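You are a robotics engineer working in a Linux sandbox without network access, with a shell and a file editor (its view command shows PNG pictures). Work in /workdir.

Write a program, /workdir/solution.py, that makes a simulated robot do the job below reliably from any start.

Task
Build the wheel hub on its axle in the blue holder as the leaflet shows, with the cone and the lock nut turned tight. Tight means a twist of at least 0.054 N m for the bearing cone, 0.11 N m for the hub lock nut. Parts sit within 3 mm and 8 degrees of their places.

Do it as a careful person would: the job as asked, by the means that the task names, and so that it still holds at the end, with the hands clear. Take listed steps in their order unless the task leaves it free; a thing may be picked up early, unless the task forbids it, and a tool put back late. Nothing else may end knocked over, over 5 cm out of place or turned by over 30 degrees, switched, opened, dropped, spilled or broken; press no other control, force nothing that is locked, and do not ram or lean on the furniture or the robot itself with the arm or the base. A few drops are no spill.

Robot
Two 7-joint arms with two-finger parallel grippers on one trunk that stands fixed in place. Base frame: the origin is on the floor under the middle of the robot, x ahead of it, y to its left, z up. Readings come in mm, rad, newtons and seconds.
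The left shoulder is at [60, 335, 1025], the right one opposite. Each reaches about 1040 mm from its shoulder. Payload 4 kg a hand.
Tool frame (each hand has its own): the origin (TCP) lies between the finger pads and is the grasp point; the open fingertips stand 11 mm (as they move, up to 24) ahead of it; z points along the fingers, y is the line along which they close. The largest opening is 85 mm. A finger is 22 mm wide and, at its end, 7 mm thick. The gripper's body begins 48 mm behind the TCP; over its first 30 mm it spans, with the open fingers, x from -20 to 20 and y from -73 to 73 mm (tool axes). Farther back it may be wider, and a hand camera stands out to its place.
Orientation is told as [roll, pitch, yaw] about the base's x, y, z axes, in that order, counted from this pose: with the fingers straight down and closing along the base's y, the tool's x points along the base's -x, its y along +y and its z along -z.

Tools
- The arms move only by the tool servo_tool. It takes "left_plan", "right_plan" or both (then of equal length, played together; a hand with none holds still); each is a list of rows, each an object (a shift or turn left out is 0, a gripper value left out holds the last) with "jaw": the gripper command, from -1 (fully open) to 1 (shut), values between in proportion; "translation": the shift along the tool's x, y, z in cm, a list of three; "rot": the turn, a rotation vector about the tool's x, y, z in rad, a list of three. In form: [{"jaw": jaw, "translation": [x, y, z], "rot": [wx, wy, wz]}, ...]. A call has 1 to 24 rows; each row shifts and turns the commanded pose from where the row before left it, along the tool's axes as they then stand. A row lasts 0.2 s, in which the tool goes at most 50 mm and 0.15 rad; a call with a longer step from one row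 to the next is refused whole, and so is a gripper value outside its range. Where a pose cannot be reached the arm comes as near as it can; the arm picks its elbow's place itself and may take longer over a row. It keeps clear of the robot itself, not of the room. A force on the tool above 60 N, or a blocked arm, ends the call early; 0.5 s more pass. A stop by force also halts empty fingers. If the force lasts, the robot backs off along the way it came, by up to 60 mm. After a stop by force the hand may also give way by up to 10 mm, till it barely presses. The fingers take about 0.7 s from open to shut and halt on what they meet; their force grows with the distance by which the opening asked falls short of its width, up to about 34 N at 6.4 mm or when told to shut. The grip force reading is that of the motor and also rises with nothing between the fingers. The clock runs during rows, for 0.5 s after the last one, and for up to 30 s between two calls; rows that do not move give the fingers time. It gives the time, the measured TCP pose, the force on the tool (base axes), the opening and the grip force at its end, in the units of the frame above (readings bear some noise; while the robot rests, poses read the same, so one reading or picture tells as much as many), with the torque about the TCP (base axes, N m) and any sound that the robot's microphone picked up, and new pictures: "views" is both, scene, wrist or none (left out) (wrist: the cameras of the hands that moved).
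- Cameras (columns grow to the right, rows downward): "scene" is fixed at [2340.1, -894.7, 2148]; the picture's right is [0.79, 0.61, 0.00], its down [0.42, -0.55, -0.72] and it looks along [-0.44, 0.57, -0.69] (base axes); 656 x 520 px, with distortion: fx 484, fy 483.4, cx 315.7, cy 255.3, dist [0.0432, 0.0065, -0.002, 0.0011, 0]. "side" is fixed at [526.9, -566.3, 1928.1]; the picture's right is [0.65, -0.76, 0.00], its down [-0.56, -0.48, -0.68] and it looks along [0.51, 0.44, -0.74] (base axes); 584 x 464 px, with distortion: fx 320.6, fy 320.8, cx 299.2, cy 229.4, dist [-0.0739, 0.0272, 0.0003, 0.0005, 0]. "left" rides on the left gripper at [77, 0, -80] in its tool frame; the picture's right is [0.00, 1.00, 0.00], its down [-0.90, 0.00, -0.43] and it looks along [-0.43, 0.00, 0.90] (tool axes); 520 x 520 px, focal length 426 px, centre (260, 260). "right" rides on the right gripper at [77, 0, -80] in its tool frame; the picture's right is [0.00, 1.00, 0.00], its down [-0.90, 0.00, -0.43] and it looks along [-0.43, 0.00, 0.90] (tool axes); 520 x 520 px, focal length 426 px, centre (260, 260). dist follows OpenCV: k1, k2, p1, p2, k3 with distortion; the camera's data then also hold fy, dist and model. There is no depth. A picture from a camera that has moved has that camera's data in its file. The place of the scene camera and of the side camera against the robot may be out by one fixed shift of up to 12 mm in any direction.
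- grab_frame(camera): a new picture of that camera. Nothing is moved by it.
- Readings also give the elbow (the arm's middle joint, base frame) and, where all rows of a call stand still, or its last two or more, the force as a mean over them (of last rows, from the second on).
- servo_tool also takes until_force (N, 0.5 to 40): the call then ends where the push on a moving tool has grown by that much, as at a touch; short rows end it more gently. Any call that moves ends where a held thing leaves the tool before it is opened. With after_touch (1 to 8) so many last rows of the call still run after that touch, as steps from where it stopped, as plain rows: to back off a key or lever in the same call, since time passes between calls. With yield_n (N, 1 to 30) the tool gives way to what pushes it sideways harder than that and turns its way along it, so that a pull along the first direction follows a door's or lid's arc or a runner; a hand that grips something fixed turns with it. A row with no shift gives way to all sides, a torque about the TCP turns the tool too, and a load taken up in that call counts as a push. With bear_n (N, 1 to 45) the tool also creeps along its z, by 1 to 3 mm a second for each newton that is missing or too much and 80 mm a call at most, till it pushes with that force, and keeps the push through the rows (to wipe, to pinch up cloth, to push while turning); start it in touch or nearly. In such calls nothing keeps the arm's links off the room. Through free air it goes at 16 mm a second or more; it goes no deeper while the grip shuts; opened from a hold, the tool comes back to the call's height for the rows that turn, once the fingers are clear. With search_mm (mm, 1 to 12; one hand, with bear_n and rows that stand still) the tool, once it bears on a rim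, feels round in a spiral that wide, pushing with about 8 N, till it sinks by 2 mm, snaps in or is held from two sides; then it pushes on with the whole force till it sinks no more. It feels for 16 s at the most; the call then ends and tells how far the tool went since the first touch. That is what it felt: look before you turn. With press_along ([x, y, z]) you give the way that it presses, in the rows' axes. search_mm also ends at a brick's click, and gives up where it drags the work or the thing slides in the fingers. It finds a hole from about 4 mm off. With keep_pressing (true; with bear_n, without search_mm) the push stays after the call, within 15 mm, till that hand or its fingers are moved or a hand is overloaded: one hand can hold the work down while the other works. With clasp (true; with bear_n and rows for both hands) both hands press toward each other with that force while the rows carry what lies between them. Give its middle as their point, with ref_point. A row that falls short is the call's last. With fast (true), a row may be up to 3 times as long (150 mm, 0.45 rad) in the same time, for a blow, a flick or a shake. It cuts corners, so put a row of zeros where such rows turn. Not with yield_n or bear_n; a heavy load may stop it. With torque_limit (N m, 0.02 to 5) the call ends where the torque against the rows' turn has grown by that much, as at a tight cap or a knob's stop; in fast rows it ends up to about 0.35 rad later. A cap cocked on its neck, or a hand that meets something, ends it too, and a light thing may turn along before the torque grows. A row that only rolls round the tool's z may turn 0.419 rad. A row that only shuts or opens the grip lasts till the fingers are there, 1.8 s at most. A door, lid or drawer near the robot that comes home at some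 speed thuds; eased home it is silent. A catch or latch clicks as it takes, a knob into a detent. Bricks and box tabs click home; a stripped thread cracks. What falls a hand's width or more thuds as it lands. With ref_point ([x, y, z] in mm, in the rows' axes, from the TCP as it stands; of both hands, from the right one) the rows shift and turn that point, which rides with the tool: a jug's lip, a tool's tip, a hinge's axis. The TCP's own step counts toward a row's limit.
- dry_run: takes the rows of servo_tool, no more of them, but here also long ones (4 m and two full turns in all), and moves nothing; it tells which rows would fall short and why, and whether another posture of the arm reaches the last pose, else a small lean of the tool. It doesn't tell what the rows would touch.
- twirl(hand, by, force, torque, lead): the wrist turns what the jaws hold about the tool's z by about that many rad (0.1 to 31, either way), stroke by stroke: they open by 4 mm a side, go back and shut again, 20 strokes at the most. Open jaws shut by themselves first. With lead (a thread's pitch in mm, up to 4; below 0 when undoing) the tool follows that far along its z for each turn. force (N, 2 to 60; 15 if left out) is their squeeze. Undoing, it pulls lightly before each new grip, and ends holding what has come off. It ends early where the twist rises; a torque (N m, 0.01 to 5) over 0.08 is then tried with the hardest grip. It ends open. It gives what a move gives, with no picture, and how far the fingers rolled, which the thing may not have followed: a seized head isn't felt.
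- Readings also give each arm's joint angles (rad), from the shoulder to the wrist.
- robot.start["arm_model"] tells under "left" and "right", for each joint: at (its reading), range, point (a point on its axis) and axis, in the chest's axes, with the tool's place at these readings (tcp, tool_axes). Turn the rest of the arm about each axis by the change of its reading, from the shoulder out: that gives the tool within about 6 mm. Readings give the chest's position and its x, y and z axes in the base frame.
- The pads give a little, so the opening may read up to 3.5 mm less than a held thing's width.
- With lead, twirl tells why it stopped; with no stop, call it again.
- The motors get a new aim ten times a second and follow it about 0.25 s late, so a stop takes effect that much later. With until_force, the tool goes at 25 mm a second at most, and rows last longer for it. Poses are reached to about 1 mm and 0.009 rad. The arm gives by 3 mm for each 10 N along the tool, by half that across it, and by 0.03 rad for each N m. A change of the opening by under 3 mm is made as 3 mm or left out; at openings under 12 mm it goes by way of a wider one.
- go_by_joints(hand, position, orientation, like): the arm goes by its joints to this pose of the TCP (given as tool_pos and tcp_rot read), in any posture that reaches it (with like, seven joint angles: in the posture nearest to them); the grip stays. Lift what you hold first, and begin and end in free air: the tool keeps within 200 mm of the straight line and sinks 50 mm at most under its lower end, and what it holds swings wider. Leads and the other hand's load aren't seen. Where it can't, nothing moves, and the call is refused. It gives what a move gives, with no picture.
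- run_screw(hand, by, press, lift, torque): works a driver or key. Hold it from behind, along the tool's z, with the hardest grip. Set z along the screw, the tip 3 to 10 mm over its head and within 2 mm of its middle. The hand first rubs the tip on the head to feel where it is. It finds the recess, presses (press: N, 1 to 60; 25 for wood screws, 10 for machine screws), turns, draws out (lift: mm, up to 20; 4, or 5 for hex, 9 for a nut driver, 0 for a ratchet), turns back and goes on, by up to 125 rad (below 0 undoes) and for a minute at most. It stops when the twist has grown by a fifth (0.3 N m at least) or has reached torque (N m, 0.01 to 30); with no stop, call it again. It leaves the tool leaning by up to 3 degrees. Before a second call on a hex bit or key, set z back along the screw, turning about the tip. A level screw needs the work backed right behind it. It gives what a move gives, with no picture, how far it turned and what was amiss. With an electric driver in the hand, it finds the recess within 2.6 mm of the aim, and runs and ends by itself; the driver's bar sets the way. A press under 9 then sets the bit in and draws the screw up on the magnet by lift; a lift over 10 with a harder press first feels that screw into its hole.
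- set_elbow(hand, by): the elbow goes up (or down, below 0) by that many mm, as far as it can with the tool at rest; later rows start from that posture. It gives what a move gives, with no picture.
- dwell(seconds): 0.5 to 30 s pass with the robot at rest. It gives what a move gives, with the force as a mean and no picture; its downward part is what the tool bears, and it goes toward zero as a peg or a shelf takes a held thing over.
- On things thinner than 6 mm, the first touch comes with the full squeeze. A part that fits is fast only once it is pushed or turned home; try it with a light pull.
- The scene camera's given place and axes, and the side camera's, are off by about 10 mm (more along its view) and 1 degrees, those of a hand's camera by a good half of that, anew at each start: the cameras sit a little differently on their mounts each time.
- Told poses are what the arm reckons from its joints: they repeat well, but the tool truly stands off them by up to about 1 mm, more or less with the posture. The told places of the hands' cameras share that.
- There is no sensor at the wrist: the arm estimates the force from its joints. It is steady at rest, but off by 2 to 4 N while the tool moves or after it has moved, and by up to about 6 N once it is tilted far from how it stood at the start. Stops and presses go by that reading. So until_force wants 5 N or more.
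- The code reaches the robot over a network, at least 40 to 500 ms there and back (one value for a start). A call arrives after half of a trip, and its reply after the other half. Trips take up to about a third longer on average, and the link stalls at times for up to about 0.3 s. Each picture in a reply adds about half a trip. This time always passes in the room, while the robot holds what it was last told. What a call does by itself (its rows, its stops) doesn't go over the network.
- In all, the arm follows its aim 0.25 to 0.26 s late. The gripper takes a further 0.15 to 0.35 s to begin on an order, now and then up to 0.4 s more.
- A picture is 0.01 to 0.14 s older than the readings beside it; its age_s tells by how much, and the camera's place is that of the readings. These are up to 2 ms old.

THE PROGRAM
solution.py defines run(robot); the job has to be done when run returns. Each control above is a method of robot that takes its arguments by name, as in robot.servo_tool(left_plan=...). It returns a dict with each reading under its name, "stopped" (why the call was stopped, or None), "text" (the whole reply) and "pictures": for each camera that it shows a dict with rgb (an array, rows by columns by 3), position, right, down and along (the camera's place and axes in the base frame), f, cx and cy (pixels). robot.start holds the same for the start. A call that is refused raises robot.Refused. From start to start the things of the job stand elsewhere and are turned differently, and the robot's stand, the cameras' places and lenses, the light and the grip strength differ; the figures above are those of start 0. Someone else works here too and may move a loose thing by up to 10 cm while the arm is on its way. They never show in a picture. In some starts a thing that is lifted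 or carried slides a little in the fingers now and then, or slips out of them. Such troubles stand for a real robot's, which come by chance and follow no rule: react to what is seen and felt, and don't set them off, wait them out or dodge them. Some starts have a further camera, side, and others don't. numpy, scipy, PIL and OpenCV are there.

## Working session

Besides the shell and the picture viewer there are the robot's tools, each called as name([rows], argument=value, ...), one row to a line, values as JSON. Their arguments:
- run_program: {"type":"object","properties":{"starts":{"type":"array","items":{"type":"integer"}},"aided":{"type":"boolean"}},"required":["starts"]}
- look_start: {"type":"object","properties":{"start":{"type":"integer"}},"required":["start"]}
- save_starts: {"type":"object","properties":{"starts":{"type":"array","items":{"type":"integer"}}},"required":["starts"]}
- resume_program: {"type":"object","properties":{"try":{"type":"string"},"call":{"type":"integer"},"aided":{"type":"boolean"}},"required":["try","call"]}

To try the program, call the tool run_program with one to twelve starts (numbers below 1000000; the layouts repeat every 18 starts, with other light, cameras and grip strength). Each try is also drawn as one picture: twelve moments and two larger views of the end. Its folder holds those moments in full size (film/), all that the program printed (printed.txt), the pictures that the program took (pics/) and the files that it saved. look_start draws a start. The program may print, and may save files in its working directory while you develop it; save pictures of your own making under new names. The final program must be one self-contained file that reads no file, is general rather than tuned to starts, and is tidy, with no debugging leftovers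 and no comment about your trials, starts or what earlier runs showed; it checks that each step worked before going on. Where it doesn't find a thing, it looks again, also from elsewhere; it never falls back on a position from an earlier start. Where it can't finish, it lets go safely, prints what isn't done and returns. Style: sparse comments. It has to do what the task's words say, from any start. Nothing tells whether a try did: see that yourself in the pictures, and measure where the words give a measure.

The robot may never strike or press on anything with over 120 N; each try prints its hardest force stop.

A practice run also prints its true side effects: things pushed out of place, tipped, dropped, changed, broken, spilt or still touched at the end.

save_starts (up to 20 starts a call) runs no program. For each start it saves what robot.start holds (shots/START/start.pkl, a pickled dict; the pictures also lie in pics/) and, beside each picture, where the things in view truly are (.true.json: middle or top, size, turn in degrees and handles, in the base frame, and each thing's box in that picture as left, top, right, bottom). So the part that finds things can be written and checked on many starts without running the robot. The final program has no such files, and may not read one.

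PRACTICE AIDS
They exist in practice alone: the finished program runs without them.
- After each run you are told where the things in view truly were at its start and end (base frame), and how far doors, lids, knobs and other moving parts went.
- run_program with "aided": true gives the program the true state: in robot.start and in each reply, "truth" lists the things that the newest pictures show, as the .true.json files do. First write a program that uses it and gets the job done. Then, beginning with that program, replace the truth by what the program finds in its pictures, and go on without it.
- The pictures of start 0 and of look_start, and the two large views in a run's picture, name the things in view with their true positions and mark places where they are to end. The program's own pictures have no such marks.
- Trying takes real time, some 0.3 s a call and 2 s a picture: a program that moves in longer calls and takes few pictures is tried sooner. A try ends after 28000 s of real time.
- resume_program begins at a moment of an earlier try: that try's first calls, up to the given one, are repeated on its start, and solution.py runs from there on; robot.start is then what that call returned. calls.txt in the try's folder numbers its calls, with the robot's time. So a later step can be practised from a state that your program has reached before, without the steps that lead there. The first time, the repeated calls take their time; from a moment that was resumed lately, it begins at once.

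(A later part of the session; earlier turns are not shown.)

run_program(starts=[1008,2020,2022,2025,2027,2028], aided=true)

```text
start 1008: the program ran to its end; ended at 1026 s after 406 calls; force stops 0; side effects: none; picture: runs/032_start1008/film.png
truly, at the start (base frame, mm): hub axle middle [568.0, 239.0, 833.0], turned -70.0 degrees; dust ring middle [590.0, -45.0, 770.0], turned -99.0 degrees; ball cage middle [639.0, -52.0, 771.0], turned -99.0 degrees; hub shell middle [781.0, 88.0, 783.0], turned 153.0 degrees; ball cage middle [632.0, -102.0, 771.0], turned -99.0 degrees; dust ring middle [582.0, -94.0, 770.0], turned -99.0 degrees; brass spacer middle [575.0, -144.0, 770.0], turned -99.0 degrees; bearing cone middle [711.0, -57.0, 771.0], turned -50.0 degrees; hub lock nut middle [624.0, -151.0, 772.0], turned -99.0 degrees; axle block middle [568.0, 239.0, 764.0], turned -70.0 degrees; hub parts board middle [632.0, -102.0, 762.0], turned -99.0 degrees; hand brush middle [750.0, -350.0, 789.0], turned 5.0 degrees
truly, at the end (base frame, mm): hub axle middle [666.0, 80.0, 850.0], turned -94.0 degrees; dust ring middle [666.0, 80.0, 883.0], turned -81.0 degrees; hub shell middle [666.0, 80.0, 850.0], turned 159.0 degrees; brass spacer middle [666.0, 79.0, 897.0], turned -71.0 degrees; bearing cone middle [666.0, 80.0, 883.0], turned -45.0 degrees; hub lock nut middle [666.0, 80.0, 903.0], turned -72.0 degrees; axle block middle [568.0, 239.0, 764.0], turned -70.0 degrees; hub parts board middle [631.0, -102.0, 762.0], turned -99.0 degrees; leaflet middle [682.0, 528.0, 883.0], turned -78.0 degrees
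894.0, 899.0]
[340 711s] change 0.938
[340 711s] tip [  0.15   0.15 143.8 ] 0.625
[340 711s] seen brass spacer [ 0.5  0.  -2.3] 0.535
[347 721s] lies lock nut 1.831 [ 623.7  -152.15  773.01] [-0.01  0.02  1.  ]
[347 721s] close lock nut [ 623.7  -152.15  772.48] True
[347 721s] grip 0.996 -3.919 -0.498 0.47 [0. 0. 1.] 4 [-3.    0.   18.61]
[352 731s] down [-0.77 -0.03 -0.83] None
[353 733s] took 16.8
[356 739s]    T hub lock nut [627.0, 94.0, 949.0] -53.0 0 [945.0, 953.0]
[356 739s] hold lock nut 0.429 0.0 [-1.16 -0.43  0.4 ] 16.8
[359 746s] lower [-0.08  0.54  0.7 ] 136.701 False
[360 748s] lower [0.27 0.13 3.01] 128.511 False
[365 756s]    T dust ring [664.0, 80.0, 883.0] -73.0 1 [880.0, 886.0]
[365 756s]    T ball cage [664.0, 80.0, 876.0] -79.0 0 [873.0, 880.0]
[365 756s]    T ball cage [664.0, 80.0, 823.0] -58.0 0 [820.0, 827.0]
[365 756s]    T bearing cone [664.0, 80.0, 883.0] -44.0 0 [872.0, 894.0]
[365 756s]    T hub lock nut [664.0, 80.0, 909.0] -53.0 0 [905.0, 913.0]
[367 758s] change 0.746
[367 758s] tip [ -0.15  -0.2  143.8 ] 0.486
[367 758s] seen lock nut [-0.4  -0.01 -1.1 ] 0.334
[372 797s] twirl [ 0.29  0.41 -1.38] 0.002 26.1 None 6.283
[374 830s] twirl [ 0.69  1.91 -1.18] 0.004 26.1 None 6.283
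[379 868s] twirl [ 0.19  0.51 -0.78] 0.004 26.4 None 6.283
[383 903s] twirl [ 1.39  0.31 -1.48] 0.002 26.4 None 6.283
[389 941s] twirl [ 0.19  0.91 -1.48] 0.005 26.4 None 6.283
[395 978s] twirl [ 1.19  0.21 -0.88] -2.57 26.7 it turns too hard, or the strokes slip, at about 0.17 N m 5.411
[397 1002s] twirl [-0.21  0.31  1.12] 0.893 30.4 the twist at the wrist rose to the torque asked for 0.559
[399 1015s] twirl [-0.11  0.51 -0.28] 0.697 26.4 the twist at the wrist rose to the torque asked for 0.035
[403 1022s]    T hub axle [666.0, 80.0, 850.0] -94.0 0 [777.0, 923.0]
[403 1022s]    T dust ring [666.0, 80.0, 883.0] -81.0 1 [880.0, 886.0]
[403 1022s]    T ball cage [666.0, 80.0, 823.0] -67.0 0 [820.0, 827.0]
[403 1022s]    T dust ring [666.0, 80.0, 816.0] -60.0 0 [814.0, 819.0]
[403 1022s]    T brass spacer [666.0, 79.0, 897.0] -71.0 0 [894.0, 899.0]
[403 1022s]    T bearing cone [666.0, 80.0, 883.0] -45.0 0 [872.0, 894.0]
[403 1022s]    T hub lock nut [666.0, 80.0, 903.0] -72.0 0 [899.0, 907.0]
[405 1024s] tip [  1.05  -0.5  144.1 ] 0.482
[405 1024s] seen lock nut [-0.12  0.14 -1.1 ] 0.365
The hub is built, with the cone and the lock nut tight.
[406 1026s] END 1534.547 [-0.11  0.32 -0.6   0.63 -0.04  0.27 -0.46] [0.81 1.03 0.1  1.83 0.3  1.57 0.7 ] 659

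start 2020: the program ran to its end; ended at 1193 s after 459 calls; force stops 0; side effects: none; picture: runs/032_start2020/film.png
truly, at the start (base frame, mm): hub axle middle [646.0, 279.0, 833.0], turned -125.0 degrees; dust ring middle [589.0, -28.0, 770.0], turned -78.0 degrees; ball cage middle [638.0, -18.0, 771.0], turned -78.0 degrees; hub shell middle [560.0, 166.0, 783.0], turned -10.0 degrees; ball cage middle [648.0, -67.0, 771.0], turned -78.0 degrees; dust ring middle [599.0, -77.0, 770.0], turned -78.0 degrees; brass spacer middle [610.0, -126.0, 770.0], turned -78.0 degrees; bearing cone middle [591.0, 82.0, 761.0], turned -148.0 degrees; hub lock nut middle [658.0, -116.0, 772.0], turned -78.0 degrees; axle block middle [646.0, 279.0, 764.0], turned -125.0 degrees; hub parts board middle [648.0, -67.0, 762.0], turned -78.0 degrees
truly, at the end (base frame, mm): hub axle middle [666.0, 130.0, 850.0], turned -94.0 degrees; dust ring middle [666.0, 130.0, 883.0], turned -41.0 degrees; hub shell middle [667.0, 130.0, 850.0], turned 19.0 degrees; brass spacer middle [665.0, 130.0, 897.0], turned -81.0 degrees; bearing cone middle [666.0, 130.0, 883.0], turned -80.0 degrees; hub lock nut middle [666.0, 130.0, 903.0], turned -78.0 degrees; axle block middle [645.0, 279.0, 764.0], turned -125.0 degrees; hub parts board middle [649.0, -67.0, 762.0], turned -78.0 degrees
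.0]
[367 829s] hold brass spacer 0.743 0.0 [ 0.71 -0.56  0.  ] 17.6
[373 840s] lower [0.22 0.59 0.11] 136.107 False
[374 844s] lower [0.63 0.07 3.22] 123.222 False
[379 852s]    T dust ring [666.0, 130.0, 883.0] -38.0 1 [880.0, 886.0]
[379 852s]    T brass spacer [666.0, 130.0, 897.0] -65.0 0 [894.0, 899.0]
[381 854s] change 0.872
[381 854s] tip [  1.4   -0.35 143.55] 0.615
[381 854s] seen brass spacer [ 0.44  0.14 -0.05] 0.527
[387 866s] SHORT [ 1.4   0.8  -3.68] 0.006 -0.004 [ 0.63  0.95 -0.01  1.16  0.02  0.57 -0.01]
[388 866s] lies lock nut 1.854 [ 659.39 -115.59  773.53] [-0.02  0.05  1.  ]
[388 866s] close lock nut [ 659.39 -115.59  771.28] True
[388 866s] grip 0.412 -3.919 -0.206 0.47 [0. 0. 1.] 4 [-3.   -0.   18.61]
[395 878s] down [ 0.2  -0.14 -0.82] None
[396 880s] took 16.8
[399 886s]    T hub lock nut [629.0, 144.0, 948.0] -48.0 0 [944.0, 952.0]
[399 886s] hold lock nut 0.432 0.0 [ 0.47 -0.16 -0.2 ] 16.8
[405 897s] lower [-0.22 -0.85 -0.32] 135.682 False
[406 900s] lower [ 0.36 -0.4   2.48] 127.982 False
[411 907s]    T dust ring [665.0, 130.0, 883.0] -37.0 0 [880.0, 886.0]
[411 907s]    T brass spacer [665.0, 130.0, 897.0] -65.0 0 [894.0, 899.0]
[411 907s]    T hub lock nut [665.0, 130.0, 909.0] -48.0 0 [905.0, 913.0]
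[413 910s] change 0.719
[413 910s] tip [  1.2   -0.15 145.15] 0.502
[413 910s] seen lock nut [-0.12 -0.15 -0.9 ] 0.373
[421 956s] twirl [-0.28 -1.2  -0.88] 0.002 25.6 None 6.283
[427 995s] twirl [-0.88 -0.1  -0.48] -0.004 26.0 None 6.283
[433 1034s] twirl [-0.78 -0.8   0.22] -0.004 26.0 None 6.283
[439 1073s] twirl [-2.08 -0.9  -1.38] -0.001 26.0 None 6.283
[445 1112s] twirl [-1.38 -0.7  -0.88] -0.006 26.0 None 6.283
[448 1155s] twirl [-1.58 -0.9  -0.68] -0.003 26.0 None 6.283
[450 1169s] twirl [0.02 0.3  0.12] -0.353 26.0 the twist at the wrist rose to the torque asked for 0.297
[452 1182s] twirl [-0.18 -0.2   0.22] -0.514 26.0 the twist at the wrist rose to the torque asked for 0.035
[456 1188s]    T hub shell [667.0, 130.0, 850.0] 19.0 0 [816.0, 883.0]
[456 1188s]    T ball cage [666.0, 130.0, 823.0] -102.0 0 [820.0, 827.0]
[456 1188s]    T bearing cone [666.0, 130.0, 883.0] -80.0 0 [872.0, 894.0]
[456 1188s]    T hub lock nut [666.0, 130.0, 903.0] -78.0 0 [899.0, 907.0]
[458 1190s] tip [  2.1  -0.5 143.8] 0.471
[458 1190s] seen lock nut [ 0.21 -0.01 -0.95] 0.403
The hub is built, with the cone and the lock nut tight.
[459 1192s] END 1800.841 [-0.47  0.33 -0.65  0.05 -0.76  0.2  -1.49] [1.33 1.43 0.98 2.19 0.13 1.73 1.67] 642

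start 2022: the program ran to its end; ended at 1218 s after 406 calls; force stops 0; side effects: none; picture: runs/032_start2022/film.png
truly, at the start (base frame, mm): hub axle middle [572.0, 273.0, 833.0], turned -75.0 degrees; dust ring middle [660.0, -66.0, 770.0], turned -112.0 degrees; ball cage middle [706.0, -84.0, 771.0], turned -112.0 degrees; hub shell middle [724.0, 241.0, 783.0], turned -16.0 degrees; ball cage middle [688.0, -131.0, 771.0], turned -112.0 degrees; dust ring middle [642.0, -112.0, 770.0], turned -112.0 degrees; brass spacer middle [623.0, -159.0, 770.0], turned -112.0 degrees; bearing cone middle [573.0, 146.0, 761.0], turned -121.0 degrees; hub lock nut middle [670.0, -177.0, 772.0], turned -112.0 degrees; axle block middle [572.0, 273.0, 764.0], turned -75.0 degrees; hub parts board middle [688.0, -131.0, 762.0], turned -112.0 degrees
truly, at the end (base frame, mm): hub axle middle [665.0, 80.0, 850.0], turned -95.0 degrees; dust ring middle [665.0, 80.0, 816.0], turned -51.0 degrees; ball cage middle [664.0, 80.0, 876.0], turned 162.0 degrees; hub shell middle [665.0, 80.0, 850.0], turned -27.0 degrees; ball cage middle [665.0, 80.0, 823.0], turned -93.0 degrees; dust ring middle [664.0, 80.0, 883.0], turned -85.0 degrees; brass spacer middle [665.0, 80.0, 897.0], turned -101.0 degrees; bearing cone middle [665.0, 80.0, 883.0], turned -94.0 degrees; hub lock nut middle [665.0, 80.0, 903.0], turned -150.0 degrees; axle block middle [572.0, 274.0, 764.0], turned -75.0 degrees; hub parts board middle [687.0, -132.0, 762.0], turned -111.0 degrees
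.0, 95.0, 947.0] -93.0 0 [944.0, 949.0]
[326 846s] hold brass spacer 0.736 0.0 [ 1.75 -0.74 -0.31] 17.7
[332 859s] lower [ 0.23 -0.52  0.69] 136.693 False
[333 863s] lower [-0.61  0.1   0.79] 120.793 False
[338 872s]    T dust ring [664.0, 80.0, 883.0] -77.0 1 [880.0, 886.0]
[338 872s]    T brass spacer [664.0, 80.0, 897.0] -98.0 0 [894.0, 899.0]
[340 875s] change 0.897
[340 875s] tip [  0.35  -0.35 144.1 ] 0.608
[340 875s] seen brass spacer [-0.14 -0.51 -0.55] 0.542
[347 889s] lies lock nut 1.769 [ 667.25 -177.55  772.14] [ 0.01 -0.03  1.  ]
[347 889s] close lock nut [ 667.4  -177.7   771.23] True
[347 889s] grip 0.655 -3.919 0.327 0.47 [0. 0. 1.] 4 [-3.   -0.   18.61]
[351 900s] down [-0.05 -0.4  -0.57] None
[352 902s] took 16.8
[355 909s]    T hub lock nut [628.0, 94.0, 949.0] -113.0 0 [945.0, 953.0]
[355 909s]    T hub parts board [687.0, -132.0, 762.0] -111.0 0 [750.0, 774.0]
[355 909s] hold lock nut 0.394 0.0 [ 1.23 -1.45 -0.06] 16.8
[358 918s] lower [-0.69  0.22 -0.16] 135.842 False
[359 920s] lower [0.49 0.01 2.55] 128.049 False
[364 929s]    T hub shell [664.0, 80.0, 850.0] -20.0 0 [817.0, 883.0]
[364 929s]    T dust ring [664.0, 80.0, 883.0] -78.0 2 [880.0, 886.0]
[364 929s]    T bearing cone [664.0, 80.0, 883.0] -93.0 0 [872.0, 894.0]
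[364 929s]    T hub lock nut [664.0, 80.0, 909.0] -113.0 0 [905.0, 913.0]
[366 932s] change 0.733
[366 932s] tip [  0.35  -0.5  144.35] 0.51
[366 932s] seen lock nut [-0.69  0.14 -1.  ] 0.366
[371 975s] twirl [ 0.49  0.87 -0.83] 0.001 26.1 None 6.283
[377 1015s] twirl [ 0.39  0.47 -0.73] -0.001 26.1 None 6.283
[381 1052s] twirl [ 0.49 -0.03 -0.63] -0.008 26.4 None 6.283
[385 1089s] twirl [ 0.09 -0.33 -0.13] -0.01 26.4 None 6.283
[391 1130s] twirl [ 0.89  0.77 -1.23] -0.015 26.4 None 6.283
[395 1165s] twirl [-0.21 -0.13 -1.13] -2.589 26.4 it turns too hard, or the strokes slip, at about 0.15 N m 5.411
[397 1191s] twirl [-0.31 -0.23  1.07] 0.589 30.4 the twist at the wrist rose to the torque asked for 0.733
[399 1204s] twirl [-0.31 -0.23  0.07] 0.373 26.4 the twist at the wrist rose to the torque asked for 0.035
[403 1211s]    T brass spacer [665.0, 80.0, 897.0] -101.0 0 [894.0, 899.0]
[403 1211s]    T hub lock nut [665.0, 80.0, 903.0] -150.0 0 [899.0, 907.0]
[405 1214s] tip [  0.3   -0.35 144.9 ] 0.53
[405 1214s] seen lock nut [-0.49  0.14 -0.05] 0.382
The hub is built, with the cone and the lock nut tight.
[406 1218s] END 1589.959 [-0.45  0.3  -0.63  0.36 -0.36  0.17 -1.55] [0.99 1.3  0.38 2.13 0.18 1.55 1.08] 642

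start 2025: the program ran to its end; ended at 1040 s after 414 calls; force stops 0; side effects: none; picture: runs/032_start2025/film.png
truly, at the start (base frame, mm): hub axle middle [587.0, 189.0, 833.0], turned -70.0 degrees; dust ring middle [721.0, -53.0, 770.0], turned -106.0 degrees; ball cage middle [769.0, -66.0, 771.0], turned -106.0 degrees; hub shell middle [558.0, 79.0, 783.0], turned 18.0 degrees; ball cage middle [755.0, -114.0, 771.0], turned -106.0 degrees; dust ring middle [707.0, -101.0, 770.0], turned -106.0 degrees; brass spacer middle [693.0, -149.0, 770.0], turned -106.0 degrees; bearing cone middle [577.0, -31.0, 761.0], turned -155.0 degrees; hub lock nut middle [741.0, -163.0, 772.0], turned -106.0 degrees; axle block middle [587.0, 189.0, 764.0], turned -70.0 degrees
truly, at the end (base frame, mm): hub axle middle [665.0, 80.0, 850.0], turned -95.0 degrees; dust ring middle [665.0, 80.0, 883.0], turned -106.0 degrees; hub shell middle [665.0, 80.0, 850.0], turned 40.0 degrees; brass spacer middle [665.0, 80.0, 897.0], turned -104.0 degrees; bearing cone middle [665.0, 80.0, 883.0], turned -132.0 degrees; hub lock nut middle [665.0, 80.0, 903.0], turned -111.0 degrees; axle block middle [587.0, 189.0, 764.0], turned -70.0 degrees; hub parts board middle [755.0, -114.0, 762.0], turned -106.0 degrees
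103.0 1 [880.0, 886.0]
[317 685s]    T bearing cone [665.0, 80.0, 883.0] -130.0 0 [872.0, 894.0]
[319 687s] tip [  0.5   -0.35 144.2 ] 0.511
[319 687s] seen bearing cone [0.36 0.29 0.25] 0.386
[326 698s] lies brass spacer 2.117 [ 693.02 -148.73  771.37] [-0.11  0.05  0.99]
[326 698s] close brass spacer [ 692.72 -149.08  770.87] True
[326 698s] grip 0.0 -2.419 0.0 0.47 [0. 0. 1.] 2.5 [-3.  -0.  18.6]
[331 706s] down [ 0.44 -0.01  0.69] None
[332 708s] took 17.5
[335 714s]    T brass spacer [628.0, 96.0, 947.0] -92.0 0 [945.0, 950.0]
[335 714s] hold brass spacer 0.739 0.0 [ 0.26 -0.27 -0.15] 17.5
[338 721s] lower [ 0.09 -0.39  0.46] 136.461 False
[339 724s] lower [-0.68 -0.56  1.87] 121.872 False
[344 731s]    T brass spacer [665.0, 80.0, 897.0] -99.0 0 [894.0, 899.0]
[346 733s] change 0.947
[346 733s] tip [  0.5   -0.15 143.95] 0.629
[346 733s] seen brass spacer [ 0.16 -0.   -0.3 ] 0.549
[353 744s] lies lock nut 1.865 [ 741.04 -162.55  773.17] [ 0.05  0.01 -1.  ]
[353 744s] close lock nut [ 741.04 -162.7   772.37] True
[353 744s] grip 4.695 -3.783 0.347 0.65 [0. 0. 1.] 4 [-4.    0.   18.61]
[360 755s] down [0.01 0.34 1.  ] None
[361 757s] took 16.8
[364 763s]    T hub lock nut [624.0, 77.0, 950.0] -84.0 0 [946.0, 954.0]
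[364 763s] hold lock nut 0.451 0.0 [-0.15 -0.01 -0.3 ] 16.8
[370 774s] lower [ 0.06 -0.04 -0.18] 135.817 False
[371 776s] lower [-0.28 -0.56  2.22] 127.717 False
[376 783s]    T hub lock nut [665.0, 80.0, 909.0] -84.0 0 [905.0, 913.0]
[378 785s] change 0.695
[378 785s] tip [  0.7   -0.15 144.3 ] 0.522
[378 785s] seen lock nut [ 0.02 -0.15 -1.  ] 0.393
[385 826s] twirl [-1.09  1.12 -1.17] 0.002 29.7 None 6.283
[387 860s] twirl [ 0.61  0.22 -0.57] -0.002 29.7 None 6.283
[389 893s] twirl [-1.09 -0.88 -0.67] -0.009 29.7 None 6.283
[391 926s] twirl [-0.49 -0.48 -0.17] -0.011 29.7 None 6.283
[393 959s] twirl [-0.69 -0.38 -1.37] -0.012 30.4 None 6.283
[396 994s] twirl [-1.29  0.42 -0.17] -0.014 29.0 None 6.283
[401 1013s] twirl [-1.79  0.02 -0.57] 0.18 26.2 the twist at the wrist rose to the torque asked for 0.663
[407 1030s] twirl [0.31 0.42 1.23] 0.012 26.2 the twist at the wrist rose to the torque asked for 0.035
[411 1036s]    T hub lock nut [665.0, 80.0, 903.0] -111.0 0 [899.0, 907.0]
[413 1038s] tip [  0.7   -0.15 144.3 ] 0.541
[413 1038s] seen lock nut [ 0.02 -0.   -0.35] 0.392
The hub is built, with the cone and the lock nut tight.
[414 1040s] END 1485.213 [-0.3   0.15 -0.63  0.54 -0.12  0.23 -0.81] [1.05 1.23 0.63 2.06 0.18 1.56 0.93] 643

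start 2027: the program ran to its end; ended at 1039 s after 382 calls; force stops 0; side effects: none; picture: runs/032_start2027/film.png
truly, at the start (base frame, mm): hub axle middle [579.0, 256.0, 833.0], turned -111.0 degrees; dust ring middle [652.0, -71.0, 770.0], turned -97.0 degrees; ball cage middle [702.0, -77.0, 771.0], turned -97.0 degrees; hub shell middle [796.0, 141.0, 783.0], turned -31.0 degrees; ball cage middle [696.0, -127.0, 771.0], turned -97.0 degrees; dust ring middle [646.0, -121.0, 770.0], turned -97.0 degrees; brass spacer middle [640.0, -171.0, 770.0], turned -97.0 degrees; bearing cone middle [588.0, 35.0, 761.0], turned 14.0 degrees; hub lock nut middle [690.0, -177.0, 772.0], turned -97.0 degrees; axle block middle [579.0, 256.0, 764.0], turned -111.0 degrees; hub parts board middle [696.0, -127.0, 762.0], turned -97.0 degrees; hand brush middle [750.0, -350.0, 789.0], turned 5.0 degrees; leaflet middle [700.0, 534.0, 883.0], turned -85.0 degrees
truly, at the end (base frame, mm): hub axle middle [665.0, 80.0, 850.0], turned -94.0 degrees; dust ring middle [665.0, 80.0, 883.0], turned -89.0 degrees; hub shell middle [666.0, 81.0, 850.0], turned -41.0 degrees; brass spacer middle [665.0, 81.0, 897.0], turned -82.0 degrees; bearing cone middle [665.0, 80.0, 883.0], turned -12.0 degrees; hub lock nut middle [665.0, 80.0, 903.0], turned -65.0 degrees; axle block middle [579.0, 257.0, 764.0], turned -111.0 degrees; hub parts board middle [697.0, -125.0, 762.0], turned -97.0 degrees
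spacer [ 640.74 -167.8   766.64] 0.65 0.65 2
[296 685s] close brass spacer [ 640.59 -167.65  770.14] True
[296 685s] grip 0.0 -2.419 0.0 0.47 [0. 0. 1.] 2.5 [-3.   0.  18.6]
[300 694s] down [ 0.36  0.19 -0.18] None
[301 696s] took 18.1
[304 703s]    T brass spacer [630.0, 97.0, 946.0] -79.0 0 [943.0, 948.0]
[304 703s]    T hub parts board [697.0, -125.0, 762.0] -97.0 0 [750.0, 774.0]
[304 703s] hold brass spacer 0.773 0.0 [ 1.44 -0.06 -0.2 ] 18.1
[308 711s] lower [-0.1  -0.3   0.01] 136.007 False
[309 715s] lower [-0.22 -0.53  1.82] 121.821 False
[314 723s]    T brass spacer [666.0, 80.0, 897.0] -80.0 0 [894.0, 899.0]
[316 726s] change 0.876
[316 726s] tip [  1.35  -0.15 143.8 ] 0.629
[316 726s] seen brass spacer [ 0.54  0.15 -0.5 ] 0.535
[321 735s] cand lock nut [ 690.45 -173.82  767.49] 0.656 0.63 2
[321 735s] close lock nut [ 690.45 -173.82  771.64] True
[321 735s] grip 1.003 -3.919 -0.502 0.47 [0. 0. 1.] 4 [-3.   -0.   18.61]
[326 745s] down [-0.66  0.   -0.88] None
[327 746s] took 16.7
[330 753s]    T hub lock nut [631.0, 95.0, 949.0] -52.0 0 [944.0, 953.0]
[330 753s] hold lock nut 0.497 0.0 [ 1.42 -1.13  0.04] 16.7
[335 763s] lower [-0.18 -0.27  0.91] 136.912 False
[336 766s] lower [ 0.07 -0.33  3.01] 128.512 False
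[341 774s]    T bearing cone [665.0, 80.0, 883.0] -13.0 0 [872.0, 894.0]
[341 774s]    T hub lock nut [665.0, 80.0, 909.0] -52.0 0 [905.0, 913.0]
[343 777s] change 0.737
[343 777s] tip [  1.7   -0.2  143.45] 0.521
[343 777s] seen lock nut [-0.3   0.14 -2.3 ] 0.347
[350 820s] twirl [ 0.   -0.41 -1.14] -0.003 25.9 None 6.283
[356 860s] twirl [-0.3   0.09 -1.44] -0.01 25.9 None 6.283
[358 893s] twirl [-1.6  -0.31 -1.54] -0.008 25.9 None 6.283
[364 932s] twirl [-1.5  -0.31 -0.44] -0.012 25.9 None 6.283
[370 971s] twirl [-0.3   0.09 -0.94] -0.01 25.9 None 6.283
[373 1005s] twirl [-1.5  -0.31 -1.74] -2.549 26.5 the twist at the wrist rose to the torque asked for 5.533
[375 1027s] twirl [ 0.   -0.41  0.36] 0.417 29.2 the twist at the wrist rose to the torque asked for 0.035
[379 1033s]    T ball cage [666.0, 81.0, 876.0] -91.0 0 [873.0, 880.0]
[379 1033s]    T brass spacer [665.0, 81.0, 897.0] -82.0 0 [894.0, 899.0]
[379 1033s]    T hub lock nut [665.0, 80.0, 903.0] -65.0 0 [899.0, 907.0]
[381 1036s] tip [  1.35  -0.15 143.5 ] 0.518
[381 1036s] seen lock nut [-0.31  0.15 -0.4 ] 0.417
The hub is built, with the cone and the lock nut tight.
[382 1039s] END 1571.76 [-0.    0.33 -0.39  0.66 -0.09  0.22 -0.85] [1.16 1.19 0.52 2.   0.14 1.54 0.6 ] 643

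start 2028: the program ran to its end; ended at 1095 s after 368 calls; force stops 0; side effects: none; picture: runs/032_start2028/film.png
truly, at the start (base frame, mm): hub axle middle [583.0, 278.0, 833.0], turned -93.0 degrees; dust ring middle [573.0, -74.0, 770.0], turned -89.0 degrees; ball cage middle [623.0, -73.0, 771.0], turned -89.0 degrees; hub shell middle [814.0, -62.0, 783.0], turned -94.0 degrees; ball cage middle [623.0, -123.0, 771.0], turned -89.0 degrees; dust ring middle [573.0, -124.0, 770.0], turned -89.0 degrees; brass spacer middle [574.0, -174.0, 770.0], turned -89.0 degrees; bearing cone middle [773.0, 30.0, 761.0], turned 170.0 degrees; hub lock nut middle [624.0, -173.0, 772.0], turned -89.0 degrees; hub parts board middle [623.0, -123.0, 762.0], turned -89.0 degrees; axle block middle [583.0, 278.0, 764.0], turned -93.0 degrees
truly, at the end (base frame, mm): hub axle middle [665.0, 80.0, 850.0], turned -95.0 degrees; dust ring middle [665.0, 80.0, 883.0], turned -77.0 degrees; hub shell middle [666.0, 80.0, 850.0], turned -77.0 degrees; brass spacer middle [664.0, 81.0, 897.0], turned -70.0 degrees; bearing cone middle [665.0, 80.0, 883.0], turned -111.0 degrees; hub lock nut middle [665.0, 80.0, 903.0], turned -62.0 degrees; axle block middle [583.0, 278.0, 764.0], turned -93.0 degrees; leaflet middle [743.0, 461.0, 883.0], turned -87.0 degrees; hub parts board middle [624.0, -123.0, 762.0], turned -90.0 degrees
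ass spacer [ 574.26 -172.37  770.3 ] True
[283 730s] grip 0.0 -2.419 0.0 0.47 [0. 0. 1.] 2.5 [-3.   0.  18.6]
[287 739s] down [ 0.73 -0.27  0.16] None
[288 741s] took 17.2
[291 748s]    T brass spacer [630.0, 96.0, 947.0] -68.0 0 [944.0, 949.0]
[291 748s] hold brass spacer 0.773 0.0 [ 0.84 -0.19  0.15] 17.2
[294 756s] lower [ 0.02 -0.66  0.75] 136.749 False
[295 760s] lower [ 0.18 -0.77  2.98] 122.979 False
[300 769s]    T brass spacer [666.0, 80.0, 897.0] -68.0 0 [894.0, 899.0]
[302 772s] change 0.914
[302 772s] tip [  1.05   0.15 143.9 ] 0.622
[302 772s] seen brass spacer [0.18 0.15 0.3 ] 0.522
[307 782s] cand lock nut [ 624.58 -171.93  767.75] 0.676 0.634 2
[307 782s] close lock nut [ 624.58 -171.93  771.8 ] True
[307 782s] grip 0.598 -3.919 -0.299 0.47 [0. 0. 1.] 4 [-3.   -0.   18.61]
[311 791s] down [ 0.17 -0.61  0.16] None
[312 793s] took 16.8
[315 800s]    T hub lock nut [629.0, 94.0, 947.0] -53.0 0 [943.0, 951.0]
[315 800s] hold lock nut 0.455 0.0 [ 0.31 -0.68  0.2 ] 16.8
[318 808s] lower [-0.24 -0.39 -0.31] 135.689 False
[319 811s] lower [ 0.09 -0.77  2.59] 128.089 False
[324 820s]    T brass spacer [665.0, 80.0, 897.0] -68.0 0 [894.0, 899.0]
[324 820s]    T hub lock nut [665.0, 80.0, 909.0] -53.0 0 [905.0, 913.0]
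[326 823s] change 0.692
[326 823s] tip [  1.55   0.   144.05] 0.51
[326 823s] seen lock nut [-0.46  0.15 -1.1 ] 0.367
[334 869s] twirl [-1.36  0.53 -0.9 ] -0.007 26.0 None 6.283
[340 909s] twirl [-1.76  0.03 -0.2 ] -0.014 26.5 None 6.283
[344 945s] twirl [-0.66 -0.47 -1.3 ] -0.02 26.0 None 6.283
[350 985s] twirl [ 0.24  0.13 -0.9 ] -0.022 26.5 None 6.283
[353 1020s] twirl [-0.66  0.33 -0.5 ] -0.02 26.5 None 6.283
[356 1054s] twirl [ 0.24  0.63 -0.  ] -2.526 26.5 the twist at the wrist rose to the torque asked for 5.533
[361 1082s] twirl [-0.86  0.23 -0.3 ] -0.185 30.4 the twist at the wrist rose to the torque asked for 0.646
[365 1089s]    T dust ring [665.0, 80.0, 883.0] -77.0 1 [880.0, 886.0]
[365 1089s]    T ball cage [665.0, 80.0, 876.0] -79.0 1 [872.0, 880.0]
[365 1089s]    T hub shell [666.0, 80.0, 850.0] -77.0 1 [816.0, 883.0]
[365 1089s]    T brass spacer [664.0, 81.0, 897.0] -70.0 0 [894.0, 899.0]
[365 1089s]    T hub lock nut [665.0, 80.0, 903.0] -62.0 0 [899.0, 907.0]
[367 1092s] tip [  0.35  -0.15 144.2 ] 0.524
[367 1092s] seen lock nut [-0.29 -0.   -0.4 ] 0.387
The hub is built, with the cone and the lock nut tight.
[368 1095s] END 1548.797 [-0.37  0.3  -0.84  0.04 -0.24  0.27 -1.65] [1.35 1.41 0.81 1.75 0.25 1.75 0.56] 643
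```

```bash
cd /workdir; for r in runs/032_*; do echo "== $r"; grep -h "SLIP\|STOP\|SHORT\|missed\|search\|UNWIND\|aside\|wiggle\|False$\|TEXT" $r/printed.txt | grep -v "\] lower" | cut -c1-190; grep -A3 "SLIP" $r/printed.txt | grep " T " | cut -c1-120; done; sed -n '/took/,/seen/p' runs/032_start1008/printed.txt | head -30 | cut -c1-150
```

```text
== runs/032_start1008
[136 232s] STOP servo_tool stopped in row 9 (left hand): the held thing left the tool; the commanded pose is now the measured one
[136 232s] SHORT [-0.19 -1.08 -0.8 ] -0.001 -0.001 [ 0.17  0.98 -0.22  1.07  0.04  0.67  0.32]
[136 232s] SLIP hub shell [780.99  86.49 785.88] [116.26   7.23   8.4 ] 44.9
[207 365s] SHORT [-0.42 -0.39 -4.12] -0.002 0.006 [ 0.17  0.42 -0.16  1.7   0.03  0.56  0.08]
[141 241s]    T hub shell [780.0, 87.0, 783.0] 157.0 0 [750.0, 816.0]
== runs/032_start2020
[52 96s] STOP servo_tool stopped in row 3 (left hand): the torque grew by the amount asked; the commanded pose is now the measured one
[64 117s] STOP servo_tool stopped in row 5 (left hand): the torque grew by the amount asked; the commanded pose is now the measured one
[67 122s] STOP servo_tool stopped in row 2 (left hand): the torque grew by the amount asked; the commanded pose is now the measured one
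[70 127s] STOP servo_tool stopped in row 2 (left hand): the torque grew by the amount asked; the commanded pose is now the measured one
[76 137s] STOP servo_tool stopped in row 2 (left hand): the torque grew by the amount asked; the commanded pose is now the measured one
[79 143s] STOP servo_tool stopped in row 2 (left hand): the torque grew by the amount asked; the commanded pose is now the measured one
[82 148s] STOP servo_tool stopped in row 2 (left hand): the torque grew by the amount asked; the commanded pose is now the measured one
[85 153s] STOP servo_tool stopped in row 2 (left hand): the torque grew by the amount asked; the commanded pose is now the measured one
[119 224s] wiggle [ 2.72  0.01 42.91] None
[121 228s] SHORT [-1.7  0.4 -5.2] -0.002 -0.007 [-0.02  0.73 -0.32  1.54 -0.12  0.52  0.74]
[182 345s] wiggle [ 2.69 -0.66 48.15] None
[184 349s] SHORT [-1.9  0.6 -6.4] -0.003 -0.007 [ 0.45  0.59  0.2   1.57 -0.24  0.52  0.19]
[214 401s] SHORT [-0.9 -0.5 -3.9] 0.0 0.0 [ 0.42  0.56  0.18  1.55 -0.21  0.57  0.18]
[240 450s] wiggle [  4.93  -0.1  114.81] None
[242 454s] SHORT [-0.9  0.3 -4.9] -0.001 -0.006 [ 0.46  0.57  0.23  1.54 -0.24  0.59  0.2 ]
[260 482s] missed 0.0
[269 496s] close bearing cone [637.57  83.08 764.49] False
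[306 570s] wiggle [  2.75  -0.49 107.6 ] None
[308 574s] SHORT [-0.8  0.1 -6.2] -0.002 -0.009 [ 0.72  0.6   0.66  1.56 -0.65  0.68  0.53]
[387 866s] SHORT [ 1.4   0.8  -3.68] 0.006 -0.004 [ 0.63  0.95 -0.01  1.16  0.02  0.57 -0.01]
== runs/032_start2022
[87 195s] wiggle [ 1.85 -1.13 36.33] None
[89 199s] SHORT [-0.7  0.5 -4.4] -0.003 -0.009 [ 0.77  0.74  0.38  1.55  0.08  0.47 -0.69]
[167 370s] STOP servo_tool stopped in row 4 (left hand): the held thing left the tool; the commanded pose is now the measured one
[167 370s] TEXT ['heard: thud']
[167 370s] SHORT [  48.97 -114.91  -46.2 ] -0.115 0.001 [ 0.5   0.73 -0.02  1.32  0.04  0.62 -0.03]
[167 370s] SLIP ball cage [674.89 -19.52 897.03] [ 12.08 -99.78 120.8 ] 0.0
[283 620s] SHORT [-1.23  0.89 -4.04] 0.005 -0.006 [ 0.44  0.95  0.15  0.78 -0.13  1.42  0.07]
[172 382s]    T ball cage [685.0, -38.0, 760.0] -99.0 33 [749.0, 772.0]
== runs/032_start2025
[60 111s] STOP servo_tool stopped in row 2 (left hand): the torque grew by the amount asked; the commanded pose is now the measured one
[154 271s] STOP servo_tool stopped in row 9 (left hand): the held thing left the tool; the commanded pose is now the measured one
[154 271s] SHORT [-0.02  0.35 -0.68] 0.004 -0.004 [-0.    0.67 -0.45  1.82 -0.05  0.34  0.73]
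[154 271s] SLIP hub shell [559.12  78.51 785.17] [-105.38   -1.39    7.8 ] 42.7
[159 280s]    T hub shell [563.0, 64.0, 783.0] 12.0 0 [750.0, 816.0]
== runs/032_start2027
[62 118s] STOP servo_tool stopped in row 2 (left hand): the torque grew by the amount asked; the commanded pose is now the measured one
[68 130s] SHORT [-0.27  1.13 -5.64] -0.003 0.002 [ 0.35  0.93 -0.12  0.7   0.09  1.51  0.21]
[197 377s] SHORT [ 1.04  0.7  -3.83] -0.006 0.001 [ 0.58  0.89 -0.01  1.38  0.    0.4   0.02]
== runs/032_start2028
[59 124s] SHORT [-0.12  3.75 -2.54] -0.003 -0.004 [ 1.04  1.41  0.69  0.04 -0.22  1.75 -1.65]
[234 489s] wiggle [  1.66  -1.39 105.03] None
[236 493s] SHORT [-0.2  1.3 -5.2] 0.002 0.0 [-0.25  0.73 -0.76  1.55  0.19  0.47  0.52]
[40 67s] took 8.9
[43 72s]    T hub axle [626.0, 87.0, 885.0] -69.0 0 [812.0, 958.0]
[43 72s] hold axle 0.428 0.0 [ 0.46 -0.24 -0.6 ] 8.9
[49 83s] lower [ 0.71 -0.44  1.5 ] 7.0 False
[50 86s] lower [ 2.06 -0.44 10.01] 7.007 True
[52 88s] twist None
[53 90s] lower [ 1.26 -0.28 10.3 ] 7.3 True
[55 93s] twist None
[56 95s] lower [0.86 0.22 9.4 ] 6.401 True
[58 98s] twist None
[59 100s] lower [ 0.82 -0.08  3.8 ] 0.801 False
[64 108s]    T hub axle [664.0, 80.0, 850.0] -87.0 0 [777.0, 923.0]
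[66 110s] change 0.853
[66 110s] tip [ -1.    -0.15 144.45] 0.537
[66 110s] seen axle [-0.73 -0.   -0.2 ] 0.505
[76 127s] took 31.7
[79 133s]    T dust ring [623.0, 83.0, 946.0] -48.0 1 [943.0, 949.0]
[79 133s] hold dust ring 0.713 0.0 [-0.59 -0.57 -0.35] 31.7
[85 143s] lower [ 0.05 -0.19 -0.34] 135.655 False
[86 148s] lower [-0.61  0.21 -0.54] 48.455 False
[87 151s] lower [-0.15  0.39  2.16] 36.664 False
[93 159s]    T dust ring [664.0, 79.0, 816.0] -49.0 0 [814.0, 819.0]
[95 161s] change 1.216
[95 161s] tip [ -0.85  -0.15 144.15] 0.551
[95 161s] seen dust ring [-0.72 -0.35 -0.5 ] 0.716
[108 182s] took 27.1
[111 187s]    T ball cage [623.0, 84.0, 946.0] -55.0 0 [942.0, 949.0]
[111 187s] hold ball cage 0.504 0.0 [-0.13  0.17 -0.3 ] 27.1
[115 195s] lower [0.43 0.48 0.3 ] 136.299 False
[116 200s] lower [ 0.52  0.19 -0.5 ] 58.499 False
```

```bash
cd /workdir && grep -v "cand \|twirl\|\] twist stopped" runs/032_start2020/printed.txt | sed 's/stopped in row \(.\) (left hand): the torque grew.*/TORQUE row \1/' | cut -c1-135 | head -150
```

```text
[17 28s] holder [665.9  130.42 749.28] 0.536 89.702 [  0.22   4.87 -14.1    0.01  -0.    -0.01] 892
[17 28s] stock [('axle', [646.0, 275.0, 820.0]), ('dust ring', [600.0, -77.0, 769.0]), ('dust ring', [590.0, -28.0, 769.0]), ('ball cag
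[22 44s] bore [664.36 130.73 749.28] 0.564
[32 58s] close axle [646.15 279.62 832.28] True
[32 58s] grip 0.0 -119.0 0.0 0 [0. 0. 1.] 131 [ 0.   0.  11.7]
[36 67s] down [0.05 0.08 0.72] None
[37 69s] took 8.8
[40 74s]    T hub axle [623.0, 136.0, 887.0] -125.0 0 [814.0, 960.0]
[40 74s]    T axle block [645.0, 279.0, 764.0] -125.0 0 [750.0, 777.0]
[40 74s] hold axle 0.378 0.0 [-0.66 -0.09 -0.3 ] 8.8
[46 86s] lower [-0.77 -1.27 -0.  ] 5.5 False
[47 88s] lower [-0.9  -1.48  8.31] 5.306 True
[49 91s] twist None
[50 93s] lower [-0.37  0.09  9.  ] 6.003 True
[52 96s] STOP servo_tool TORQUE row 3
[53 98s] lower [-0.3  -0.28  9.  ] 5.999 True
[55 101s] twist None
[56 104s] lower [ 0.1  -1.27  7.7 ] 4.699 True
[58 107s] twist None
[59 109s] lower [-0.12 -1.35  8.3 ] 5.301 True
[61 112s] twist None
[62 114s] lower [-0.39 -0.61  7.9 ] 4.9 True
[64 117s] STOP servo_tool TORQUE row 5
[65 120s] lower [ 0.01 -1.19  8.5 ] 5.5 True
[67 122s] STOP servo_tool TORQUE row 2
[68 125s] lower [-0.38 -1.25  8.5 ] 5.498 True
[70 127s] STOP servo_tool TORQUE row 2
[71 129s] lower [-0.56 -0.46  9.  ] 5.998 True
[73 132s] twist None
[74 135s] lower [ 0.13 -1.03  7.9 ] 4.898 True
[76 137s] STOP servo_tool TORQUE row 2
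[77 140s] lower [ 0.14 -1.81  8.51] 5.512 True
[79 143s] STOP servo_tool TORQUE row 2
[80 145s] lower [ 0.58 -0.63  9.1 ] 6.098 True
[82 148s] STOP servo_tool TORQUE row 2
[83 151s] lower [ 0.77 -0.57  8.9 ] 5.898 True
[85 153s] STOP servo_tool TORQUE row 2
[86 156s] lower [ 0.36 -1.48  8.3 ] 5.3 True
[88 158s] twist None
[89 161s] lower [ 0.35 -1.11  2.5 ] -0.501 False
[94 171s]    T hub axle [664.0, 130.0, 850.0] -93.0 0 [777.0, 923.0]
[96 174s] change 0.923
[96 174s] tip [  0.7   -0.35 143.95] 0.572
[96 174s] seen axle [ 1.07 -0.16 -0.35] 0.509
[101 182s] close dust ring [599.73 -76.96 769.78] True
[101 182s] grip 2.88 -2.419 -1.44 0.47 [0. 0. 1.] 2.5 [-3.  -0.  17.8]
[108 195s] down [0.09 0.69 0.19] None
[109 197s] took 31.2
[112 203s]    T dust ring [639.0, 160.0, 947.0] -6.0 0 [944.0, 949.0]
[112 203s] hold dust ring 0.717 0.0 [ 0.59 -1.09  0.2 ] 31.2
[116 211s] lower [-0.88 -1.03  0.38] 136.385 False
[117 216s] lower [1.19 1.04 0.58] 49.585 False
[118 219s] lower [0.95 0.81 8.58] 43.085 True
[119 224s] wiggle [ 2.72  0.01 42.91] None
[121 228s] SHORT [-1.7  0.4 -5.2] -0.002 -0.007 [-0.02  0.73 -0.32  1.54 -0.12  0.52  0.74]
[125 234s]    T hub axle [665.0, 130.0, 850.0] -91.0 0 [777.0, 923.0]
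[125 234s]    T dust ring [665.0, 130.0, 816.0] -4.0 0 [814.0, 819.0]
[127 236s] change 1.168
[127 236s] tip [  1.7   -0.15 145.7 ] 0.553
[127 236s] seen dust ring [ 1.1   0.15 -0.35] 0.709
[132 245s] close ball cage [648.85 -66.88 770.78] True
[132 245s] grip 0.0 -3.419 0.0 0.47 [0. 0. 1.] 3.5 [-3.   -0.   18.03]
[139 257s] down [-0.52 -0.32 -0.31] None
[140 259s] took 26.8
[143 265s]    T ball cage [639.0, 160.0, 948.0] -91.0 0 [944.0, 951.0]
[143 265s] hold ball cage 0.411 0.0 [-0.52 -0.69 -0.05] 26.8
[146 272s] lower [ 0.72 -0.19 -0.25] 135.755 False
[147 277s] lower [-0.97 -0.59 -1.25] 57.755 False
[148 280s] lower [ 0.11 -0.79  4.06] 48.56 False
[154 289s]    T ball cage [665.0, 130.0, 823.0] -95.0 3 [819.0, 828.0]
[156 292s] change 0.858
[156 292s] tip [  1.55  -0.15 145.7 ] 0.569
[156 292s] seen ball cage [ 1.09 -0.35  2.75] 0.492
[161 299s] close hub shell [560.35 166.02 782.28] True
[161 299s] grip 1.309 -42.07 -0.654 0.47 [0. 0. 1.] 55.5 [-3.    0.    7.89]
[168 312s] down [ 0.45 -0.17  0.43] None
[169 314s] took 54.0
[173 320s]    T hub shell [628.0, 142.0, 975.0] 27.0 3 [940.0, 1010.0]
[173 320s] hold hub shell 0.284 0.0 [-1.14  0.38 -0.35] 54.0
[179 333s] lower [ 0.74 -0.29  0.05] 132.049 False
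[180 338s] lower [ 0.56 -0.52 -0.65] 51.048 False
[181 340s] lower [ 0.89 -0.04 11.75] 48.949 True
[182 345s] wiggle [ 2.69 -0.66 48.15] None
[184 349s] SHORT [-1.9  0.6 -6.4] -0.003 -0.007 [ 0.45  0.59  0.2   1.57 -0.24  0.52  0.19]
[188 354s]    T hub axle [666.0, 130.0, 850.0] -91.0 0 [777.0, 923.0]
[188 354s]    T hub shell [668.0, 130.0, 850.0] 29.0 2 [816.0, 884.0]
[188 354s]    T ball cage [666.0, 130.0, 823.0] -93.0 2 [819.0, 827.0]
[188 354s]    T dust ring [666.0, 130.0, 816.0] -5.0 0 [814.0, 819.0]
[190 357s] change 0.472
[190 357s] tip [  2.4  -0.5 144.5] 0.474
[190 357s] seen hub shell [ 4.42 -0.46  0.7 ] 0.45
[195 365s] close ball cage [638.45 -17.88 770.78] True
[195 365s] grip 0.785 -3.419 0.393 0.47 [0. 0. 1.] 3.5 [-3.   -0.   18.03]
[202 377s] down [-0.13 -0.17 -0.31] None
[203 378s] took 27.6
[206 384s]    T ball cage [629.0, 143.0, 948.0] -89.0 0 [944.0, 952.0]
[206 384s] hold ball cage 0.5 0.0 [-0.26 -0.28 -0.1 ] 27.6
[210 392s] lower [ 1.32 -0.26 -0.3 ] 135.7 False
[211 394s] lower [-0.49 -0.34 -0.  ] 122.5 False
[212 397s] lower [0.06 0.42 4.03] 112.028 False
[214 401s] SHORT [-0.9 -0.5 -3.9] 0.0 0.0 [ 0.42  0.56  0.18  1.55 -0.21  0.57  0.18]
[217 405s]    T ball cage [667.0, 131.0, 881.0] -80.0 21 [871.0, 891.0]
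[217 405s]    T hub shell [667.0, 130.0, 850.0] 29.0 2 [816.0, 884.0]
[217 405s]    T dust ring [666.0, 130.0, 817.0] -5.0 1 [814.0, 819.0]
[219 407s] change 0.356
[219 407s] tip [  2.55  -0.7  143.7 ] 0.412
[219 407s] seen ball cage [ 1.92 -0.17  3.85] 0.342
[224 415s] close dust ring [589.69 -27.88 769.78] True
[224 415s] grip 1.047 -2.419 -0.524 0.47 [0. 0. 1.] 2.5 [-3.  -0.  17.8]
[227 422s] down [0.44 0.32 0.19] None
[228 424s] took 30.8
[231 430s]    T dust ring [629.0, 144.0, 950.0] -34.0 1 [947.0, 953.0]
[231 430s]    T hub lock nut [659.0, -116.0, 772.0] -78.0 0 [768.0, 776.0]
[231 430s]    T hub parts board [649.0, -67.0, 762.0] -78.0 0 [750.0, 774.0]
[231 430s] hold dust ring 0.667 0.0 [-0.79  0.42  2.31] 30.8
[237 441s] lower [-0.59  0.35 -0.74] 135.262 False
[238 442s] lower [0.53 0.11 0.37] 123.872 False
[239 445s] lower [-0.54  0.83  6.28] 115.281 True
[240 450s] wiggle [  4.93  -0.1  114.81] None
[242 454s] SHORT [-0.9  0.3 -4.9] -0.001 -0.006 [ 0.46  0.57  0.23  1.54 -0.24  0.59  0.2 ]
[245 458s]    T dust ring [668.0, 131.0, 883.0] -33.0 1 [880.0, 886.0]
[245 458s]    T ball cage [668.0, 130.0, 876.0] -80.0 1 [872.0, 880.0]
[245 458s]    T hub shell [667.0, 130.0, 850.0] 29.0 1 [816.0, 883.0]
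[245 458s]    T ball cage [666.0, 130.0, 823.0] -93.0 1 [819.0, 827.0]
[245 458s]    T dust ring [666.0, 130.0, 817.0] -4.0 0 [814.0, 819.0]
[247 461s] change 0.977
[247 461s] tip [  2.25  -0.2  144.5 ] 0.612
[247 461s] seen dust ring [2.61 0.34 1.  ] 0.656
[252 469s] close bearing cone [591.5   82.57 760.28] True
[252 469s] grip 1.309 -9.919 0.654 0.47 [0. 0. 1.] 18 [-3.   -0.   18.43]
[259 481s] down [-0.16  0.11 -0.57] None
[260 482s] missed 0.0
[265 490s]    T bearing cone [558.0, 172.0, 761.0] -147.0 0 [750.0, 772.0]
[269 496s] lies bearing cone 0.711 [637.57  83.08 764.49] [ 0.27 -0.21 -0.94]
[269 496s] close bearing cone [637.57  83.08 764.49] False
[279 515s] stock [('bearing cone', [559.0, 172.0, 761.0]), ('brass spacer', [611.0, -126.0, 769.0]), ('lock nut', [659.0, -116.0, 770.0
[286 530s] lies bearing cone 1.675 [559.39 171.38 760.28] [-0.11  0.05  0.99]
[286 530s] close bearing cone [558.54 171.88 760.28] True
[286 530s] grip 1.309 -9.919 -0.654 0.47 [0. 0. 1.] 18 [-3.    0.   18.43]
[293 543s] down [ 0.06  0.34 -0.57] None
[294 544s] took 21.2
[298 551s]    T bearing cone [629.0, 144.0, 956.0] -110.0 3 [944.0, 968.0]
[298 551s] hold bearing cone 0.473 0.0 [ 0.28 -0.09  0.45] 21.2
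[303 560s] lower [ 0.78 -0.1  -1.05] 134.95 False
[304 562s] lower [ 0.42  0.25 -0.35] 110.65 False
[305 565s] lower [ 0.69 -0.37 11.6 ] 108.095 True
[306 570s] wiggle [  2.75  -0.49 107.6 ] None
[308 574s] SHORT [-0.8  0.1 -6.2] -0.002 -0.009 [ 0.72  0.6   0.66  1.56 -0.65  0.68  0.53]
[311 578s]    T dust ring [669.0, 131.0, 883.0] -33.0 2 [880.0, 886.0]
[311 578s]    T ball cage [668.0, 131.0, 876.0] -80.0 1 [872.0, 880.0]
```

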